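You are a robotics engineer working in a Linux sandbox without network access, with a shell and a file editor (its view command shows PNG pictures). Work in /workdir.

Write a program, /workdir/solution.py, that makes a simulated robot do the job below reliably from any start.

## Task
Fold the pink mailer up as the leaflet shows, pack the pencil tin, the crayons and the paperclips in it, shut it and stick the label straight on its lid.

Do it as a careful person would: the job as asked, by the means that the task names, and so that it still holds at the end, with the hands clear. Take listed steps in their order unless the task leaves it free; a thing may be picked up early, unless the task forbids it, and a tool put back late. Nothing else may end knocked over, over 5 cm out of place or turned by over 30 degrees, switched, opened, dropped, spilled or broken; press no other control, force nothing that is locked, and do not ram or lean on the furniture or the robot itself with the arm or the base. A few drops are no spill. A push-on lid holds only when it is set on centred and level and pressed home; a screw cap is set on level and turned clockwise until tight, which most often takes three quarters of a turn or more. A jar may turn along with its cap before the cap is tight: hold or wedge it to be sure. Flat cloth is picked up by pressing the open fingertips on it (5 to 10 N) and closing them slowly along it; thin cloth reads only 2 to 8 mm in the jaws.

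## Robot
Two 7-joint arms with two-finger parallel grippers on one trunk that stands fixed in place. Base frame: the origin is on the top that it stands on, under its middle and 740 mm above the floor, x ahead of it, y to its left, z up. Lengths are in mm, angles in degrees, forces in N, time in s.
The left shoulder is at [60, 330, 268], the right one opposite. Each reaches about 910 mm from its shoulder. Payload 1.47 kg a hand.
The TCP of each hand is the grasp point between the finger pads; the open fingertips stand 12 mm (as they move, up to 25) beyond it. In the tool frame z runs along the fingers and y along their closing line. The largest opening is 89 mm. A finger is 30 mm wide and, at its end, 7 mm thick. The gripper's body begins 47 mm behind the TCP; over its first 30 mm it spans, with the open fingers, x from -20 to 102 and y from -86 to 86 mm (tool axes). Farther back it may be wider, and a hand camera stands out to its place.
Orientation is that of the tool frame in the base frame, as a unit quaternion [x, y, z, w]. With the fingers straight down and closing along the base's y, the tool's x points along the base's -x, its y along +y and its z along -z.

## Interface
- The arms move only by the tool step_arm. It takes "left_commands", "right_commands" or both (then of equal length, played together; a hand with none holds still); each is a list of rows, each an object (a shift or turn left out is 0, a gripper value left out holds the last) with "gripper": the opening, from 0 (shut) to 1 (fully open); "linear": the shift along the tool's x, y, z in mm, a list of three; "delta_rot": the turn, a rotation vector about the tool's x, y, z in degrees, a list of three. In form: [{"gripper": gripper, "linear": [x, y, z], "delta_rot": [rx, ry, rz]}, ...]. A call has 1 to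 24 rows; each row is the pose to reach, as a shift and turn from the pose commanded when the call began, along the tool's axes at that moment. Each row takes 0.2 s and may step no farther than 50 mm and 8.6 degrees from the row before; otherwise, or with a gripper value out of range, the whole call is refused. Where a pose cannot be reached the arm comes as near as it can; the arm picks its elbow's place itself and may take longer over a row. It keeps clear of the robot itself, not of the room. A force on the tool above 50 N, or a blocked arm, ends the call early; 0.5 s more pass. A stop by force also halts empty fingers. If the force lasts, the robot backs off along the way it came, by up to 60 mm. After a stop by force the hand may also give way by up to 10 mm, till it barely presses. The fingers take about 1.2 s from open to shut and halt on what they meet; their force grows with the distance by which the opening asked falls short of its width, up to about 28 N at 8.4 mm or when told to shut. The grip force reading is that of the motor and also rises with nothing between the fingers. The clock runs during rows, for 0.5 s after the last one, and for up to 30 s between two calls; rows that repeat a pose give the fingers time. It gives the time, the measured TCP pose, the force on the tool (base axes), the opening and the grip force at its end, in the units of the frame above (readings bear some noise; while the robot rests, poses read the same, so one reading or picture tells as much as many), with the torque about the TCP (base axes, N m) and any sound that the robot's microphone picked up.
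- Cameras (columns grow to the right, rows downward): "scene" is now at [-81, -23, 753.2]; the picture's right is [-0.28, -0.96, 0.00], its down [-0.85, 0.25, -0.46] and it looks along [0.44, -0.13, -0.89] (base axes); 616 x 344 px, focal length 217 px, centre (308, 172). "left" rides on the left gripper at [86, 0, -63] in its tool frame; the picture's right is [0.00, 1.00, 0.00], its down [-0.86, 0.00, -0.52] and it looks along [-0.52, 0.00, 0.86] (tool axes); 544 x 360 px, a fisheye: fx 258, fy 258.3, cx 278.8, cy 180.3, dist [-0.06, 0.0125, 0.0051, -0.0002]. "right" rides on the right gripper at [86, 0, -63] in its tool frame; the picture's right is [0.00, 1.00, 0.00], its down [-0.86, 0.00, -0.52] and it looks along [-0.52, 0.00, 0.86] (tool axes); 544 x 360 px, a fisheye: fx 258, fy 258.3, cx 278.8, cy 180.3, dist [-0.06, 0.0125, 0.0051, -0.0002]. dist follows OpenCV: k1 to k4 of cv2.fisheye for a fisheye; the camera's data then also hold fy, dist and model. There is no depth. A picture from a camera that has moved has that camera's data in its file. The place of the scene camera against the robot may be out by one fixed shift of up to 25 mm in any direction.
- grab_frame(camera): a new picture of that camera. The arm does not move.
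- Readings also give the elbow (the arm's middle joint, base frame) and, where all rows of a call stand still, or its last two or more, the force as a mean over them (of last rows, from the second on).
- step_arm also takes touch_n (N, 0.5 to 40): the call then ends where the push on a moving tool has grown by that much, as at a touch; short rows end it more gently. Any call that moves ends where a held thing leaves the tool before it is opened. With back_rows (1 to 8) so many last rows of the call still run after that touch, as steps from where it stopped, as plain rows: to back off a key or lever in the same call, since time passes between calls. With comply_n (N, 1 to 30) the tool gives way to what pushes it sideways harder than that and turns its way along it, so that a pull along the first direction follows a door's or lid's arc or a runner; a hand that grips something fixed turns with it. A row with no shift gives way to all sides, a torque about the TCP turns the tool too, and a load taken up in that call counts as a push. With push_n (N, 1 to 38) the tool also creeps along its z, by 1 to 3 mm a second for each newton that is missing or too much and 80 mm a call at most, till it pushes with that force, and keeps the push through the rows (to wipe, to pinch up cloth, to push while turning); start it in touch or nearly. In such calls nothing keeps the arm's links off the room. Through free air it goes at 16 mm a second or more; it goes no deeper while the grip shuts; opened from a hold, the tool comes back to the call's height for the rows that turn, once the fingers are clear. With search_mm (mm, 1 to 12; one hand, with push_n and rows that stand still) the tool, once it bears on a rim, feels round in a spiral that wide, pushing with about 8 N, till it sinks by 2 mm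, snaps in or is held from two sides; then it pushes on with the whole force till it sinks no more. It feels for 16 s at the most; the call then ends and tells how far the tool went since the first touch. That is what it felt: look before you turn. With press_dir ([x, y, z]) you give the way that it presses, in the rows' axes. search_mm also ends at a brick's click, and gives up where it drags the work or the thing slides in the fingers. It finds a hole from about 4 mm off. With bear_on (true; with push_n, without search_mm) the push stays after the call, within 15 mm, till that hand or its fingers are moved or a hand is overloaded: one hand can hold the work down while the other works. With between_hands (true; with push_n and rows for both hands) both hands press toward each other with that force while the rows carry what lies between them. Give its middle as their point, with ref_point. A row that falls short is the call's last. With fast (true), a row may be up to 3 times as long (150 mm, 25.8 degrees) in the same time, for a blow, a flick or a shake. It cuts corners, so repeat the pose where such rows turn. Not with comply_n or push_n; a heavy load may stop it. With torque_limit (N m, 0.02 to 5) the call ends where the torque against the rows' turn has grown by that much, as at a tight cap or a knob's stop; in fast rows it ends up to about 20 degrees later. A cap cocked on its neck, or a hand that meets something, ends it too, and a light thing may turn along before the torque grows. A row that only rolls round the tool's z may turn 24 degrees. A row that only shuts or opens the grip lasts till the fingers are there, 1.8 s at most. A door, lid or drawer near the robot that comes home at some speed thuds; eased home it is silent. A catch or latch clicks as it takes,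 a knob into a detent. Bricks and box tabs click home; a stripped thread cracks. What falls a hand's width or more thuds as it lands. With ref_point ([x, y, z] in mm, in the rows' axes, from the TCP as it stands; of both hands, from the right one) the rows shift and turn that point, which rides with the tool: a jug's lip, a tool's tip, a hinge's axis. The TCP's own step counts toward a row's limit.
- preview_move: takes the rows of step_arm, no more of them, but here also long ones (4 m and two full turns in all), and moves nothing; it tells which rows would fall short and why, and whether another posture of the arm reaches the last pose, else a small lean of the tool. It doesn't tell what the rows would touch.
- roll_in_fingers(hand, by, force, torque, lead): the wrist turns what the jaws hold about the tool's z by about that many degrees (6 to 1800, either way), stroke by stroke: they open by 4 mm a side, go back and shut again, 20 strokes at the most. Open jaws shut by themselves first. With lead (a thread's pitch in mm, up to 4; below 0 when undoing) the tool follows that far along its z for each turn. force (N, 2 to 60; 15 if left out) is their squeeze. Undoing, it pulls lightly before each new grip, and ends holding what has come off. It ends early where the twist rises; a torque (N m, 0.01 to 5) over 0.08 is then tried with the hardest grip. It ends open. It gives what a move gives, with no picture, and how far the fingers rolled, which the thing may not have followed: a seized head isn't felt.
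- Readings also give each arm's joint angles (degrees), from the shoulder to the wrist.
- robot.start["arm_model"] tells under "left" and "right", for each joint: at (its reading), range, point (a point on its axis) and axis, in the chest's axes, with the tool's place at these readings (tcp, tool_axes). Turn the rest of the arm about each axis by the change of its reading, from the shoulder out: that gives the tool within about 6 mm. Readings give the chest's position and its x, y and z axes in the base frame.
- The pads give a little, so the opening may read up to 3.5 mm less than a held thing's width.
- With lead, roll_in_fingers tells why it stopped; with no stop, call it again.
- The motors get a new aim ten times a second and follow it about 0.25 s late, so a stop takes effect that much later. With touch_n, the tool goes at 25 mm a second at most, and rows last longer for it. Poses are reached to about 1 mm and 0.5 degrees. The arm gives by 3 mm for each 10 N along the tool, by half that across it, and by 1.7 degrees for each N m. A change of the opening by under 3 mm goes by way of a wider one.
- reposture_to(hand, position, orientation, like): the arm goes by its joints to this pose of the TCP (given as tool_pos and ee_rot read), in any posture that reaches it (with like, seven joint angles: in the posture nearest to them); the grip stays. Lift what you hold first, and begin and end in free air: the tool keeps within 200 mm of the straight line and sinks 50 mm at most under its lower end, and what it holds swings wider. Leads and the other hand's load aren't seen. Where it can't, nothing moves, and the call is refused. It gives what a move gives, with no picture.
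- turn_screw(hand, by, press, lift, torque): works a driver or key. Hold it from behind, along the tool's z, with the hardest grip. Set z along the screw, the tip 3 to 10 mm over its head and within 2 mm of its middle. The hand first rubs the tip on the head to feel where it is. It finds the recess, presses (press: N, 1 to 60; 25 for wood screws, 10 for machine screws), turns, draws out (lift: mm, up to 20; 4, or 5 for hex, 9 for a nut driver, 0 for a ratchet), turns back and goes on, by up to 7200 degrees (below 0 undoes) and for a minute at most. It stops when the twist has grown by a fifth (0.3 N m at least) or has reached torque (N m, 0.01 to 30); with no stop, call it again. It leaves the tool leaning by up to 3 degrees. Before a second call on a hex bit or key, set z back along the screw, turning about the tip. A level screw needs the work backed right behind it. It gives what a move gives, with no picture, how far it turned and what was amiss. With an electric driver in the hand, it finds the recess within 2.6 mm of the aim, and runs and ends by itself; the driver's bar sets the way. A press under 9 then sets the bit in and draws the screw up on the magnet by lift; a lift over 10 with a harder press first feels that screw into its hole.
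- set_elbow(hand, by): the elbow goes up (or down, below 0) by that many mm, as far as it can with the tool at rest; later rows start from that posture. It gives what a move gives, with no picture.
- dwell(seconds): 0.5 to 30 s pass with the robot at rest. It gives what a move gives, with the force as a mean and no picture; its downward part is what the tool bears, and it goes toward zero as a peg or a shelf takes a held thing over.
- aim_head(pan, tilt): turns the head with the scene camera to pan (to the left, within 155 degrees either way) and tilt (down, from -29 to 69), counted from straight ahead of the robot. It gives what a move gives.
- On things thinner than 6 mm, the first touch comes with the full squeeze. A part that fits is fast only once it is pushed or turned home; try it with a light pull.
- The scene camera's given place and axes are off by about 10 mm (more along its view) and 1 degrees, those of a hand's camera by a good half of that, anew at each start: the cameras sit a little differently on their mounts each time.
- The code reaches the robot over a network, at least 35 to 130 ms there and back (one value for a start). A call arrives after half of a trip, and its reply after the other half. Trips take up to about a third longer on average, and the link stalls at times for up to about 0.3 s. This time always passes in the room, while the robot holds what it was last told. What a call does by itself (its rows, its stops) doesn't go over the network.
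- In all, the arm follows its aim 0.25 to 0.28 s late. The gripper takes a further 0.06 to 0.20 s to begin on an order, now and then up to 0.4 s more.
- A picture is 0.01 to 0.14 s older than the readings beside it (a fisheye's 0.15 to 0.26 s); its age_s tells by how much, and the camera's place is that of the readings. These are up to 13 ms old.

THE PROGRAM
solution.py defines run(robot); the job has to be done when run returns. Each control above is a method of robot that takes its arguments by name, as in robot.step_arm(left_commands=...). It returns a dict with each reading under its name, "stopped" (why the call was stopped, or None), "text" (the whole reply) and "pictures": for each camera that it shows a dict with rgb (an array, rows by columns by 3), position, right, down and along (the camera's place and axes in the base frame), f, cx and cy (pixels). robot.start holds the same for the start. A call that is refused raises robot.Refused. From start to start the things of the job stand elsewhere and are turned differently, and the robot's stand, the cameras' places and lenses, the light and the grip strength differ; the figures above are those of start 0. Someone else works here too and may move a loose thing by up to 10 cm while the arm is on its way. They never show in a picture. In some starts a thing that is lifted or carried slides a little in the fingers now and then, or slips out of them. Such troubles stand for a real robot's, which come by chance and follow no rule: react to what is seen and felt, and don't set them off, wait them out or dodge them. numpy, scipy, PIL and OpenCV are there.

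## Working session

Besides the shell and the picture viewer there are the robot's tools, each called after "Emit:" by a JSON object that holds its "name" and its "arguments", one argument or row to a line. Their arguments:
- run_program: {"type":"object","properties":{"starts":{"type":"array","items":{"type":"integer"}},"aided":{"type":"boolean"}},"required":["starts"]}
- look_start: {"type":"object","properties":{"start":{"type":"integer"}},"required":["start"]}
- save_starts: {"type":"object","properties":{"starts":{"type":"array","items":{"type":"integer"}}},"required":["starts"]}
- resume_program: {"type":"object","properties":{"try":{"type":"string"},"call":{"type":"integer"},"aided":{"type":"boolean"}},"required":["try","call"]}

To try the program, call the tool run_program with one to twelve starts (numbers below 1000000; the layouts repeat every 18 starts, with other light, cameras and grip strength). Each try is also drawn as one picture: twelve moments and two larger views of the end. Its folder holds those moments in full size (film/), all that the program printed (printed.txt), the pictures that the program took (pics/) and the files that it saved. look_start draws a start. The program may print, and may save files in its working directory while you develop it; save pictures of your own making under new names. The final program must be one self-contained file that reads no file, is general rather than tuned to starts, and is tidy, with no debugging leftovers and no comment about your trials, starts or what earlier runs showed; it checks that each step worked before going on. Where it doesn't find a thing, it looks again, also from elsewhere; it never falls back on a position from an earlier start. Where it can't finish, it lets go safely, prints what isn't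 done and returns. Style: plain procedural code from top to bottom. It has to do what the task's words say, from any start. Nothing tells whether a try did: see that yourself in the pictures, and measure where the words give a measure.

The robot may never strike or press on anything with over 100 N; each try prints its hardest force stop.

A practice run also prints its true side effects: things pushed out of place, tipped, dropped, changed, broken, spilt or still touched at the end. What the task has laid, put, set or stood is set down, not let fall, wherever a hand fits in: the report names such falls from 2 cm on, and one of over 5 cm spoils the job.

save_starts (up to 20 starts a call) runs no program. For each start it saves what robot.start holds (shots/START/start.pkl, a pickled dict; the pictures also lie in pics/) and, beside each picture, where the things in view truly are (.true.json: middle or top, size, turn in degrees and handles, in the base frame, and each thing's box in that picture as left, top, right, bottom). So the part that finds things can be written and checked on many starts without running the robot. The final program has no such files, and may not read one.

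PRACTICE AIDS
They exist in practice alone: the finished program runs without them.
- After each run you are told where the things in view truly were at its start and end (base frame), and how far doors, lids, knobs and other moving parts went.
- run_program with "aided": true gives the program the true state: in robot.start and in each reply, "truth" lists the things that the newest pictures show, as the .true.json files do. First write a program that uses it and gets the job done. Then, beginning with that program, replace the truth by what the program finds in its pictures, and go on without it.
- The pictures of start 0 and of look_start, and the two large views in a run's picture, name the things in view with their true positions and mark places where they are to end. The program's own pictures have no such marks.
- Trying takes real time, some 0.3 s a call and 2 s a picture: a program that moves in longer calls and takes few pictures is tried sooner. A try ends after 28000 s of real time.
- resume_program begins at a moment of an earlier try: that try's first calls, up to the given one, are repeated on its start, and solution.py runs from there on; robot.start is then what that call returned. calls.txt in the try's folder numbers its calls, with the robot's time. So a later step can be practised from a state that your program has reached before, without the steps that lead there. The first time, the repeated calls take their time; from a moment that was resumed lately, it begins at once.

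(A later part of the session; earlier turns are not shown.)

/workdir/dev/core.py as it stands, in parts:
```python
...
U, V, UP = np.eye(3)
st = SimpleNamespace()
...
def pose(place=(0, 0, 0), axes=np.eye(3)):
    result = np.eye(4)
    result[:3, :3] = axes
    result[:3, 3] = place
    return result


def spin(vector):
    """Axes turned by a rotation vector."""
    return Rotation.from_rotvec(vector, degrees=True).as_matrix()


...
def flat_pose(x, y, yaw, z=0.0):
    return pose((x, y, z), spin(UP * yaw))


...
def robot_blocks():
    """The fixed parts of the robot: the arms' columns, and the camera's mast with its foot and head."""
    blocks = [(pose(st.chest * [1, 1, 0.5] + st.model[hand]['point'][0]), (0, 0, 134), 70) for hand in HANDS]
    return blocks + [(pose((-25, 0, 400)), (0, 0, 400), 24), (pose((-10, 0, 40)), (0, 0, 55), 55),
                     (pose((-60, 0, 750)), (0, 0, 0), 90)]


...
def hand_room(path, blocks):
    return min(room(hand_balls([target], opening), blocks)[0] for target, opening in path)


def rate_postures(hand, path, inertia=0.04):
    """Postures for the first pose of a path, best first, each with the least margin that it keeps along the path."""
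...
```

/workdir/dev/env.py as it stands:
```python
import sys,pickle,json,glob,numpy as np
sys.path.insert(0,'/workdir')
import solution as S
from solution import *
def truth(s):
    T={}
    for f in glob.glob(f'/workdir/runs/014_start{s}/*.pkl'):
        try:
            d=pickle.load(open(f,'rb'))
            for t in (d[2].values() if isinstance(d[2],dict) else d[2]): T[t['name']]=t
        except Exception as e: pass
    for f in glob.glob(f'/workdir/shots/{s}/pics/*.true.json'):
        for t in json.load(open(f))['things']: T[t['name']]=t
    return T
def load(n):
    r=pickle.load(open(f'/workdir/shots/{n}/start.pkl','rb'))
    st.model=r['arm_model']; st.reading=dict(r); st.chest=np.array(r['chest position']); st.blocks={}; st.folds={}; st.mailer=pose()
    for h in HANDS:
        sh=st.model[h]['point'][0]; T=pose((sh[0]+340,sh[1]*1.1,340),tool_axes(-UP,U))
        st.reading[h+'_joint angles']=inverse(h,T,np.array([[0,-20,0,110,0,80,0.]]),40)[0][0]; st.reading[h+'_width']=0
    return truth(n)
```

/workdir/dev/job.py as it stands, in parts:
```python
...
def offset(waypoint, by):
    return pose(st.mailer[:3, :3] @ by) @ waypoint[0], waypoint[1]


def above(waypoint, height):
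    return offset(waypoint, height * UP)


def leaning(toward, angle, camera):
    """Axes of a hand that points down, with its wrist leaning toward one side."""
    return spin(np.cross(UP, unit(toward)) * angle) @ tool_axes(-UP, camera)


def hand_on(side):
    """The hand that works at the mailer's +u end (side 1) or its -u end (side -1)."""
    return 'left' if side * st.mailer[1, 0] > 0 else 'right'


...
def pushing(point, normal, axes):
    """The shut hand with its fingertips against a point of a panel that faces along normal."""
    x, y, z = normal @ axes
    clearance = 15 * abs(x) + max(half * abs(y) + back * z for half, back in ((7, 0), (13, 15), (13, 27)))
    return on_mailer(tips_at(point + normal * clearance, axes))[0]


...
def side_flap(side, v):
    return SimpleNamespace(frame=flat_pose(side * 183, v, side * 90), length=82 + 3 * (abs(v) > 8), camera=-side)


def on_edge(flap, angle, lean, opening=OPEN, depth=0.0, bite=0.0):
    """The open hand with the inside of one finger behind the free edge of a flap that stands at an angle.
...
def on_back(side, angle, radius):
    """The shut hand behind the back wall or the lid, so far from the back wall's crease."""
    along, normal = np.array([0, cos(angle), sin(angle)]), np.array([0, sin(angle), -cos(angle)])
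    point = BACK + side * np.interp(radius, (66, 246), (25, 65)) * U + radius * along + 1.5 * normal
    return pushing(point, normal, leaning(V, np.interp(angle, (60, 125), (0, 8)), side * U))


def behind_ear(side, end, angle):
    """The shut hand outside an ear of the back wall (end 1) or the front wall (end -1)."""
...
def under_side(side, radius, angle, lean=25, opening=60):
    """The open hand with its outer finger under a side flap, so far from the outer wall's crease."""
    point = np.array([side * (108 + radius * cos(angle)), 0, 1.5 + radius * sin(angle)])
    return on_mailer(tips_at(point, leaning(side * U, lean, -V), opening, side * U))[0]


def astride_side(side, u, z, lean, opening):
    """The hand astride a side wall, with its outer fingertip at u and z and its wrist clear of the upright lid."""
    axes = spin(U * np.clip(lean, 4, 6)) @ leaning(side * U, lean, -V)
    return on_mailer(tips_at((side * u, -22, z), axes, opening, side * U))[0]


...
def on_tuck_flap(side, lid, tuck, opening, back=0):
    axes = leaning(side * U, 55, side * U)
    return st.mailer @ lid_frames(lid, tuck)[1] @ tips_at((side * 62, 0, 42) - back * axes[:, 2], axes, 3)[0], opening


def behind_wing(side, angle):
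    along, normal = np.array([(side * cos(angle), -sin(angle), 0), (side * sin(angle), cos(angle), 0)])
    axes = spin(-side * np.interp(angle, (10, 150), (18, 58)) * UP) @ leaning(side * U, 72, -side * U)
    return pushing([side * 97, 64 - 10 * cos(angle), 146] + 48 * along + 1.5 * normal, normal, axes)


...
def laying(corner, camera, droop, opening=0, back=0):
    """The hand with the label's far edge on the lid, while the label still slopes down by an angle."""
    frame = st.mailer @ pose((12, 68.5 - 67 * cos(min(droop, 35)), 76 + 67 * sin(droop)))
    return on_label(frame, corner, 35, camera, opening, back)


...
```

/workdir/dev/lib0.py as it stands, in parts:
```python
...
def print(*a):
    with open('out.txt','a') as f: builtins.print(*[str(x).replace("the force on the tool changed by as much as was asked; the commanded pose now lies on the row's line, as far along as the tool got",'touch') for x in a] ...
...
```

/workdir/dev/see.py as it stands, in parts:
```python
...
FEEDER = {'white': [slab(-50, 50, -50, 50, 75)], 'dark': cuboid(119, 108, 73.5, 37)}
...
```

View /workdir/pics/a.png

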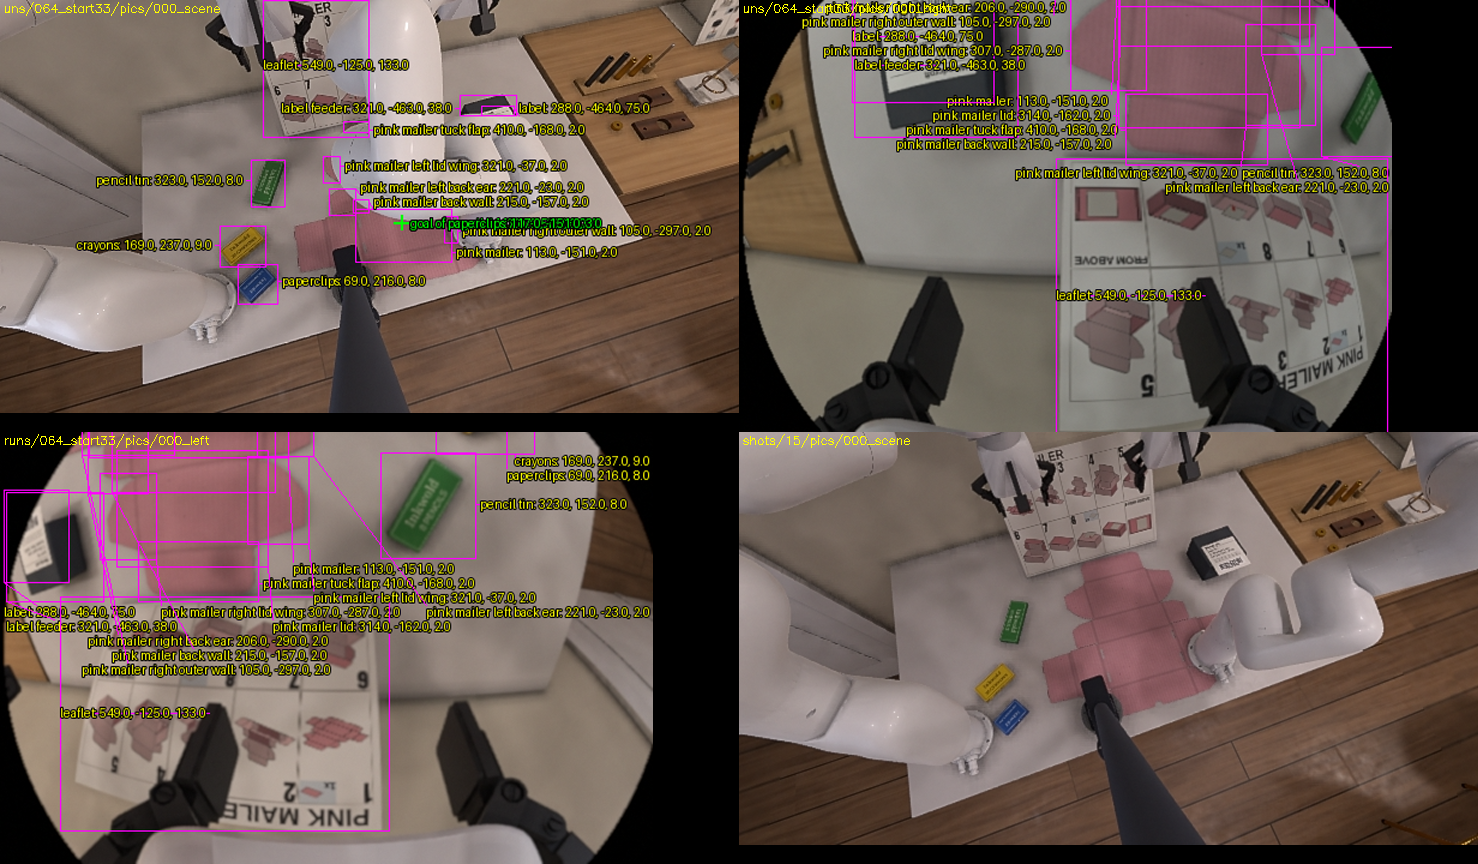

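```bash
cd /workdir && cat > /tmp/k.py <<'E'
import sys; sys.path.insert(0,'/workdir/dev')
from env import *
T=load(15); np.set_printoptions(precision=0,suppress=True,linewidth=200)
F=flat_pose(288,-464,-87); c=np.vstack(sum(FEEDER.values(),[])); st.blocks['label']=F@pose((c.max(0)+c.min(0))/2),np.ptp(c,axis=0)/2,0
st.blocks['leaflet']=pose((452,-125,0),spin(V*26.6))@pose((20,0,148)),np.array((20,210,148)),0
def ph(name,s):
    if name=='hold': return [[above(pushing(np.array((s*176,-8,3)),UP,leaning(s*U,28,-V)),h) for h in (130,0)]]
    if name=='bear':
        b=[behind_ear(s,1,a) for a in (-44,0,60,110,152)]; return [[offset(b[0],(s*50,15,10))]+b]
    if name=='fear':
        b=[behind_ear(s,-1,a) for a in (0,60,152)]; return [[offset(b[0],(0,-45,85)),offset(b[0],(0,-42,20)),offset(b[0],(0,-24,0))]+b]
    if name=='side': return [[on_edge(side_flap(s,-34),0,4,bite=-14),under_side(s,172,9,15,70),under_side(s,162,3),under_side(s,113,108)],[astride_side(s,275,60,45,64),astride_side(s,110,58,45,64),astride_side(s,110,9,0,12)]]
    if name=='lid': return [[on_back(s,a,246) for a in (68,90)]]
    if name=='tuck': return [[on_tuck_flap(s,0,0,70,100)]+[on_tuck_flap(s,-a/14,a,0) for a in (0,45,90,132)]]
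    if name=='wing':
        b=[behind_wing(s,a) for a in (0,50,110,170)]; return [[offset(b[0],(s*55,42,20)),offset(b[0],(0,42,0))]+b]
    if name=='label': return [[laying(1,c,90),laying(1,c,0),laying(1,c,0,10,45)] for c in (1,)]
names='hold bear fear side lid tuck wing label'.split()
print(' '*14,*[f'{n:>15}' for n in names])
for x in map(int,sys.argv[1:]):
  for y,yaw in ((0,90),(-60,90),(-115,95)):
    st.mailer=flat_pose(x,y,yaw); out=[]
    for n in names:
        o=''
        for s in (1,-1):
            P=ph(n,s); o+='%4.0f/%-3.0f'%(max(-99,min(rate_postures(hand_on(s),p)[1][0] for p in P)),min(99,min(hand_room(p,[*st.blocks.values(),*robot_blocks()]) for p in P)))
        out.append(o)
    print(f'{x} {y:4d} {yaw}  ',''.join(out),flush=True)
E
export OMP_NUM_THREADS=1; python /tmp/k.py 240 270 > /tmp/o1 & python /tmp/k.py 300 335 > /tmp/o2; wait; cat /tmp/o1; tail -n +2 /tmp/o2
```

```text
                          hold            bear            fear            side             lid            tuck            wing           label
240    0 90     16/83   16/83  -99/-60 -99/-60  12/99   12/34   10/58   10/44   45/29   45/29  -12/32  -12/32   -2/-27  -2/-27  21/59   21/59 
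240  -60 90     11/99   21/64  -99/-5  -73/-89  26/53   20/34    9/76   12/1    26/6    45/33    7/65    7/23   -2/-5    4/-33  21/59   21/59 
240 -115 95     13/99   23/16  -99/24  -22/-51  38/51   25/19    6/82    4/-29  25/26   36/-21  13/99  -10/19  -21/19   36/-11  25/63   25/63 
270    0 90     25/99   25/94  -58/-40 -58/-40  23/86   23/7    19/81   19/43   45/54   45/54    7/60    7/60   13/1     0/1    -6/32   -6/32 
270  -60 90     19/99   25/63  -66/7   -43/-59  34/36   16/7     4/79   22/1    44/36   45/37   14/88   13/43    4/22   12/-4   -6/32   -6/32 
270 -115 95     23/99   20/15  -99/52    1/-22  45/25   22/-8    6/88   14/-29  22/50   39/-10  18/99  -11/43  -18/37   34/18   -1/37   -2/37 
300    0 90     23/99   23/67  -28/-15 -28/-15  34/63   34/-20   9/55    9/41   45/81   45/81   15/89   15/89   15/29   11/29  -32/5   -32/5  
300  -60 90     28/97   25/62  -26/24  -14/-29  40/27   28/-20  14/53    9/0    45/66   45/47   22/99   19/64    5/50   20/26  -32/5   -32/5  
300 -115 95     29/90   31/13    0/72   13/-3   45/1    33/-34  14/61   25/-31  28/77   40/9    24/99    4/68   -6/58   42/47  -28/10  -28/10 
335    0 90     35/99   35/36   -2/16   -2/16   45/34   45/-44  23/25   23/12   45/99   45/99   25/99   25/91   23/63   23/63  -42/-26 -43/-26
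335  -60 90     40/76   33/36   -4/49    2/6    45/2    41/-44  27/21   23/-2   45/99   45/65   32/96   28/91   19/70   24/61  -42/-26 -43/-26
335 -115 95     39/60   44/12    5/63    5/-4   45/-12  45/-39  26/30   38/-32  43/99   43/37   32/99   35/68    2/79   14/50  -38/-22 -38/-22
```

```bash
cd /workdir; ls; wc -l dev/*.py; cat b; cat f
```

```text
b
dev
f
o
pics
runs
shots
solution.py
start0
    20 dev/berth.py
    20 dev/cam.py
   405 dev/core.py
   100 dev/dbg.py
    82 dev/dbg_old.py
    14 dev/dist.py
    19 dev/e1.py
    31 dev/e2.py
    24 dev/e3.py
    23 dev/e4.py
    28 dev/e5.py
    11 dev/ed.py
    21 dev/env.py
    79 dev/fake.py
  1082 dev/job.py
   385 dev/job_old.py
    17 dev/lg.py
   146 dev/lib0.py
     8 dev/lint.py
    23 dev/lk.py
    10 dev/mont.py
    18 dev/rolls.py
   249 dev/see.py
    10 dev/ser.py
  1722 dev/sol_062.py
  1798 dev/sol_063.py
    16 dev/t1.py
    11 dev/t2.py
    32 dev/vis.py
    12 dev/x1.py
    36 dev/x2.py
    26 dev/x3.py
    53 dev/x4.py
    29 dev/x5.py
    14 dev/zz.py
  6574 total
#!/bin/bash
cd /workdir; f=""; for x in "$@"; do f="$f dev/$x.py"; done; cat $f > solution.py; python dev/lint.py; date +%H:%M:%S
#!/bin/bash
cd /workdir; echo "$@" | tr ' ' '\n' | OMP_NUM_THREADS=1 OPENBLAS_NUM_THREADS=1 xargs -P2 -n1 python dev/fake.py 2>&1 | sort -n | sed -E 's/ (miss|robot|arm)@break_long[^ ]*//g; s/ box@lower_lid[^ ]*//; s/plan_peeling \([^)]*\)//; s/ real .*//'
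```

```bash
cd /workdir; cat dev/core.py
```

```text
"""Fold the pink mailer, pack it, shut it and label it.

Lengths are in mm, angles in degrees, forces in N. Poses are 4 x 4 matrices.
The mailer's own frame has its origin on the table under the middle of its floor,
u along its length, v toward its lid and z up.
"""
from types import SimpleNamespace

import cv2
import numpy as np
from scipy.ndimage import label as label_patches, map_coordinates
from scipy.optimize import least_squares
from scipy.spatial import ConvexHull
from scipy.spatial.transform import Rotation

HANDS = ('left', 'right')
OTHER = {'left': 'right', 'right': 'left'}
OPEN = 89.0
U, V, UP = np.eye(3)

st = SimpleNamespace()


class Failed(Exception):
    """A step did not work, and the job cannot go on."""


# ---------------------------------------------------------------- geometry

def sin(degrees):
    return np.sin(np.radians(degrees))


def cos(degrees):
    return np.cos(np.radians(degrees))


def unit(vector):
    vector = np.asarray(vector, float)
    return vector / np.linalg.norm(vector)


def heading(vector):
    return np.degrees(np.arctan2(vector[1], vector[0]))


def wrap(angle, period=360):
    return (angle + period / 2) % period - period / 2


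def pose(place=(0, 0, 0), axes=np.eye(3)):
    result = np.eye(4)
    result[:3, :3] = axes
    result[:3, 3] = place
    return result


def spin(vector):
    """Axes turned by a rotation vector."""
    return Rotation.from_rotvec(vector, degrees=True).as_matrix()


def spin_of(axes):
    return Rotation.from_matrix(axes).as_rotvec(degrees=True)


def turn_about(point, vector):
    axes = spin(vector)
    return pose(np.asarray(point, float) - axes @ point, axes)


def flat_pose(x, y, yaw, z=0.0):
    return pose((x, y, z), spin(UP * yaw))


def carry(frame, points):
    return np.asarray(points, float) @ frame[:3, :3].T + frame[:3, 3]


def tool_axes(along, camera):
    """Axes of a hand whose fingers point along one way, with its camera toward another."""
    z = unit(along)
    x = unit(camera - z * np.dot(camera, z))
    return np.column_stack([x, np.cross(z, x), z])


def tip_reach(opening):
    """How far the fingertips stand beyond the TCP: the fingers swing on links 55 mm long."""
    return np.sqrt(55 ** 2 - (opening / 2 - 9) ** 2) - 30


def tips_at(point, axes, opening=0.0, finger=None):
    """The hand's pose and opening that put the middle of the fingertips at a point.

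    With finger (a direction), the inner edge of the fingertip on that side goes there instead.
    """
    side = 0 if finger is None else np.sign(np.dot(finger, axes[:, 1]))
    return pose(point - axes @ [0, side * opening / 2, tip_reach(opening)], axes), opening


# ---------------------------------------------------------------- the arms' postures

def forward(hand, joints):
    """Tool places, tool axes, joint places and joint axes for an array of postures."""
    model = st.model[hand]
    axes = np.tile(np.eye(3), (len(joints), 1, 1))
    shift = np.tile(st.chest, (len(joints), 1))
    points, directions = [], []
    for i, (point, axis) in enumerate(zip(np.array(model['point']), map(unit, model['axis']))):
        points.append(axes @ point + shift)
        directions.append(axes @ axis)
        cross = np.cross(np.eye(3), axis)
        angle = (joints[:, i] - model['at'][i])[:, None, None]
        axes = axes @ (np.eye(3) + sin(angle) * cross + (1 - cos(angle)) * (cross @ cross))
        shift = points[-1] - axes @ point
    return (axes @ model['tcp'] + shift, axes @ np.transpose(model['tool_axes']),
            np.stack(points, 1), np.stack(directions, 1))


def inverse(hand, target, seeds, rounds):
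    """The postures near the seeds that reach a pose, and by how much each one misses it."""
    low, high = np.transpose(st.model[hand]['range'])
    joints = np.array(seeds, float)
    for _ in range(rounds):
        place, axes, points, directions = forward(hand, joints)
        twist = np.radians(spin_of(target[:3, :3] @ axes.transpose(0, 2, 1)))
        error = np.hstack([(target[:3, 3] - place) / 300, twist])
        rates = np.concatenate([np.cross(directions, place[:, None] - points) / 300, directions], 2)
        gram = rates.transpose(0, 2, 1) @ rates + 1e-3 * np.eye(6)
        step = np.degrees(rates @ np.linalg.solve(gram, error[..., None]))[..., 0]
        step /= np.maximum(1, abs(step).max(1, keepdims=True) / 20)
        joints = np.clip(joints + step, low + 3, high - 3)
    return joints, 300 * np.linalg.norm(error, axis=1)


def arm_balls(hand, joints):
    """Balls that fill an arm from its shoulder to its wrist: middles for each posture, and radii."""
    _, axes, points, directions = forward(hand, joints)
    shoulder, upper, elbow, wrist, flange = (points[:, i] for i in (1, 2, 3, 4, 6))
    fore = directions[:, 4] * np.sign(np.sum(directions[:, 4] * (wrist - elbow), 1, keepdims=True))
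    balls = [(shoulder + (upper - shoulder) * part, 65) for part in (0.35, 0.7)] + [(elbow, 70)]
    balls += [(wrist - fore * back, 50) for back in (240, 160, 80, 0)]
    balls += [(flange - axes[:, :, 2] * back, 48) for back in (95, 35)]
    return np.stack([ball[0] for ball in balls], 1), np.array([ball[1] for ball in balls])


def hand_balls(frames, opening):
    """Balls that fill a gripper with its camera and fingers: middles for each pose, and radii."""
    half, tip = opening / 2, tip_reach(min(opening, OPEN))
    balls = np.array([(0, 0, -120, 54), (90, 0, -80, 25)] + [
        (x, side * y, z, radius) for side in (1, -1) for x, y, z, radius in (
            (0, 18, -75, 38), (0, 30 + 0.8 * half, -55, 20), (0, half + 12, tip - 46, 19),
            (7, half + 6, tip - 24, 13), (-7, half + 6, tip - 24, 13), (8, half + 3, tip - 7, 9), (-8, half + 3, tip - 7, 9))])
    return np.array([carry(frame, balls[:, :3]) for frame in frames]), balls[:, 3]


def limb_balls(hand, joints):
    """Both of these together, for the gripper's present opening."""
    arm = arm_balls(hand, joints)
    gripper = hand_balls([pose(*stop) for stop in zip(*forward(hand, joints)[:2])], width(hand))
    return np.concatenate([arm[0], gripper[0]], 1), np.concatenate([arm[1], gripper[1]])


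def block_distance(points, block):
    """Distance of points from a block, given as its pose, half sizes and the radius that rounds it."""
    frame, half, radius = block
    beyond = abs((points - frame[:3, 3]) @ frame[:3, :3]) - half
    return np.linalg.norm(np.maximum(beyond, 0), axis=-1) + np.minimum(beyond.max(-1), 0) - radius


def robot_blocks():
    """The fixed parts of the robot: the arms' columns, and the camera's mast with its foot and head."""
    blocks = [(pose(st.chest * [1, 1, 0.5] + st.model[hand]['point'][0]), (0, 0, 134), 70) for hand in HANDS]
    return blocks + [(pose((-25, 0, 400)), (0, 0, 400), 24), (pose((-10, 0, 40)), (0, 0, 55), 55),
                     (pose((-60, 0, 750)), (0, 0, 0), 90)]


def room(balls, blocks, other=None):
    """For each set of balls, its least distance from some blocks and from the other arm."""
    middles, radii = balls
    gaps = np.min([block_distance(middles, block) for block in blocks], axis=0)
    if other:
        others, sizes = limb_balls(other, posture(other)[None])
        gaps = np.minimum(gaps, (np.linalg.norm(middles[:, :, None] - others[0], axis=-1) - sizes).min(-1))
    return (gaps - radii).min(1)


def arm_room(hand, joints):
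    """For each posture, the arm's least distance from the table, from what stands on it and from the rest of the robot."""
    middles, radii = arm_balls(hand, joints)
    table = pose(-100 * UP), (1000, 1000, 90), 0
    blocks = [table, *robot_blocks(), *st.blocks.values(), *mailer_blocks()]
    return room((middles[:, 2:], radii[2:]), blocks, OTHER[hand])


def hand_room(path, blocks):
    return min(room(hand_balls([target], opening), blocks)[0] for target, opening in path)


def rate_postures(hand, path, inertia=0.04):
    """Postures for the first pose of a path, best first, each with the least margin that it keeps along the path."""
    first = path[0][0]
    model = st.model[hand]
    low, high = np.transpose(model['range'])
    swing = model['axis'][0][2] * heading(first[:3, 3] - 247 * first[:3, 2] - model['point'][0])
    joints = np.array([[swing - elbow, -10, elbow, 125, roll, bend, twist]
                       for elbow in (0, -35, 35, -70, 70)
                       for roll, bend in ((0, 60), (-80, 50), (80, 50), (-80, -40), (80, -40), (0, -30))
                       for twist in (-110, 0, 110)] + [posture(hand)])
    starts, margin = None, np.inf
    for target, _ in path:
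        before = joints
        joints, miss = inverse(hand, target, joints, 30 if starts is None else 12)
        if starts is None:
            starts = before = joints
        margin = np.minimum.reduce([
            np.broadcast_to(margin, miss.shape), 60 - 30 * miss, 130 - abs(joints - before).max(1),
            2 * np.minimum(joints - low, high - joints).min(1) - 6, 2 * abs(joints[:, 5]) + 5,
            arm_room(hand, joints) + 15])
    margin = np.minimum(margin, 45) - (starts[:, 5] < 0) * np.interp(abs(starts[:, 4]), (60, 120), (8, 20))
    cost = (0.15 * abs(starts[:, 2]) + 0.2 * np.maximum(abs(starts[:, 1]) - 40, 0)
            + inertia * abs(starts - posture(hand)).max(1) - margin)
    order = np.argsort(cost)
    return starts[order], margin[order]


# ---------------------------------------------------------------- moving

def note(reply):
    """Keep the readings of a reply. A stop sets both hands' aims back to where they are."""
    st.reading = reply
    st.clicks += reply.get('heard', '').count('click')
    if reply['stopped']:
        st.aim = {hand: tool_pose(hand) for hand in HANDS}
    return reply


def tool_pose(hand):
    return pose(st.reading[hand + '_tool_pos'], Rotation.from_quat(st.reading[hand + '_ee_rot']).as_matrix())


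def posture(hand):
    return np.array(st.reading[hand + '_joint angles'])


def width(hand):
    return st.reading[hand + '_width']


def force(hand):
    return np.array(st.reading.get(hand + '_mean force', st.reading[hand + '_contact_force']))


def move(hand, path, step=40.0, rest=0, **options):
    """Take a hand along a path of (pose, opening) in steps of at most so many mm; tell whether it stopped early.

    The last pose is held for rest more rows, which gives a mean force.
    """
    st.bearing.pop(hand, None)
    rows, last = [], st.aim[hand]
    for target, opening in path:
        shift = target[:3, 3] - last[:3, 3]
        twist = spin_of(last[:3, :3].T @ target[:3, :3])
        count = int(max(np.linalg.norm(shift) / step, np.linalg.norm(twist) / 8)) + 1
        rows += [(pose(last[:3, 3] + shift * part, last[:3, :3] @ spin(twist * part)), opening)
                 for part in np.arange(1, count + 1) / count]
        last = target
    rows += rows[-1:] * rest
    while rows:
        count = len(rows) if len(rows) <= 24 else min(24, len(rows) - rest - 1)
        origin = np.linalg.inv(st.aim[hand])
        commands = [{'linear': (origin @ target)[:3, 3].tolist(),
                     'delta_rot': spin_of((origin @ target)[:3, :3]).tolist(),
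                     'gripper': float(np.clip(opening / OPEN, 0, 1))} for target, opening in rows[:count]]
        reply = note(st.robot.step_arm(**{hand + '_commands': commands}, **options))
        st.opening[hand] = rows[count - 1][1]
        if reply['stopped']:
            if force(OTHER[hand])[2] < st.bearing.get(OTHER[hand], -np.inf) / 2:
                bear_down(OTHER[hand], st.bearing[OTHER[hand]])
            if 'held thing' not in reply['stopped']:
                return True
            gaps = [np.linalg.norm((target - st.aim[hand])[:3] * [50, 50, 50, 1]) for target, _ in rows[:count]]
            count = int(np.argmin(gaps))
        elif any(key.startswith(hand + ' hand out of reach') for key in reply):
            st.aim[hand] = tool_pose(hand)
            return True
        else:
            st.aim[hand] = rows[count - 1][0]
        rows = rows[count:]
    return False


def settle(hand):
    """In free air, take the hand's measured pose for its aim if the two have come apart."""
    gap = np.linalg.inv(st.aim[hand]) @ tool_pose(hand)
    if np.linalg.norm(gap[:3, 3]) > 1 or np.linalg.norm(spin_of(gap[:3, :3])) > 0.5:
        st.aim[hand] = tool_pose(hand)


def shift(hand, by, opening=None, **options):
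    opening = st.opening[hand] if opening is None else opening
    return move(hand, [(pose(by) @ st.aim[hand], opening)], **options)


def grip(hand, opening):
    shift(hand, (0, 0, 0), opening)
    return width(hand)


def wait(seconds):
    note(st.robot.dwell(seconds=seconds))


def bear_down(hand, newtons):
    """Press straight down on what lies just under the fingertips, and keep pressing."""
    for _ in range(2):
        shift(hand, (0, 0, 0), rest=7, push_n=newtons, bear_on=True, comply_n=2, press_dir=(-st.aim[hand][2, :3]).tolist())
        if force(hand)[2] > 0.6 * newtons:
            st.bearing[hand] = newtons
            return
    raise Failed(f'the {hand} hand found nothing to press on')


def reposture(hand, joints, target=None, halvings=2):
    """Go by the joints to a posture, by halves where the tool would swing wide; tell whether the arm got there."""
    track = np.linspace(posture(hand), joints, 13)
    places, axes = forward(hand, track)[:2]
    swing = np.linalg.norm(places - np.linspace(places[0], places[-1], 13), axis=1).max()
    sink = places[[0, -1], 2].min() - places[:, 2].min()
    if halvings and (swing > 160 or sink > 35):
        return reposture(hand, track[6], None, halvings - 1) and reposture(hand, joints, target, halvings - 1)
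    if target is None:
        target = pose(places[-1], axes[-1])
    try:
        reply = note(st.robot.reposture_to(
            hand=hand, position=target[:3, 3].tolist(), like=joints.tolist(),
            orientation=Rotation.from_matrix(target[:3, :3]).as_quat().tolist()))
    except st.robot.Refused:
        way = [pose(*stop) for stop in zip(places[1:-1], axes[1:-1])] + [target]
        return not move(hand, [(stop, st.opening[hand]) for stop in way])
    if not reply['stopped']:
        st.aim[hand] = target
        settle(hand)
    return not reply['stopped']


def routes(hand, goal, load):
    """Ways from the arm's posture to another, as the postures passed on the way, the best one first.

    A load, given by its radius, is kept low and over the table.
    """
    now = posture(hand)

    def raised(joints, by, ahead=0):
        place, axes = forward(hand, joints[None])[:2]
        return inverse(hand, pose(place[0] + (ahead, 0, by), axes[0]), joints[None], 12)[0][0]

    def upright(joints):
        return np.array([joints[0] + joints[2], -20, 0, 105, joints[4] / 2, 80, joints[6]])

    ways = [[]] + [[raised((now + goal) / 2, *by)] for by in ((80, 0), (180, 0), (0, 70), (0, -70), (60, -130))]
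    ways += [[raised(now, up), raised(goal, down)] for up, down in ((100, 100), (60, 200), (200, 60), (220, 220))]
    ways += [[upright((now + goal) / 2)], [raised(now, 150), upright((now + goal) / 2), raised(goal, 150)]]
    costs = []
    for way in ways:
        stops = [now, *way, goal]
        track = np.vstack([np.linspace(a, b, 16) for a, b in zip(stops, stops[1:])])
        places, axes = forward(hand, track)[:2]
        blocks = [*robot_blocks(), *st.blocks.values(), *mailer_blocks()]
        gaps = np.minimum.reduce([
            arm_room(hand, track), room(hand_balls(map(pose, places, axes), width(hand)), blocks, OTHER[hand]),
            room(((places + axes[:, :, 2] * 20)[:, None], load), blocks, OTHER[hand]), places[:, 2] - load - 20])
        from_ends = [gaps[end] + 0.5 * abs(track - track[end]).max(1) for end in (0, -1)]
        lack = np.minimum(np.minimum(*from_ends), 35) - gaps
        hazard = max(40 - table_room(places).min(), 0) / 3 + places[:, 2].max() / 15 if load > 20 else 0
        costs.append(max(lack.max(), 5) + 2 * len(way) + hazard)
    return [ways[i] for i in np.argsort(costs)]


def travel(hand, path, load=20.0):
    """Bring a hand through free air to the start of a path, in a posture that suits the whole path."""
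    target, opening = path[0]
    if abs(opening - st.opening[hand]) > 1:
        grip(hand, opening)
    if len(path) == 1 and np.allclose(target[:3] * [30, 30, 30, 1], st.aim[hand][:3] * [30, 30, 30, 1], atol=4):
        return
    postures, margins = rate_postures(hand, path, load / 500)
    if margins[0] < -25:
        raise Failed(f'the {hand} hand cannot reach its work')
    for attempt in range(6):
        way = routes(hand, postures[0], load)[attempt]
        if all(reposture(hand, joints) for joints in way) and reposture(hand, postures[0], target):
            return
    raise Failed(f'the {hand} arm found no way to its work')


def park(hand, swing=6):
    """Bring a hand, shut, high in front of its own shoulder, where its camera sees that half of the table.

    Swung far outward, the arm stands taller, which takes its elbow out of the other arm's way.
    """
    shoulder = np.array(st.model[hand]['point'][0])
    outward = spin(UP * swing * np.sign(shoulder[1])) @ U
    reach, height = (340, 340) if swing < 60 else (400, 510)
    travel(hand, [(pose(shoulder + reach * outward + height * UP, tool_axes(-UP, outward)), 0)])
```

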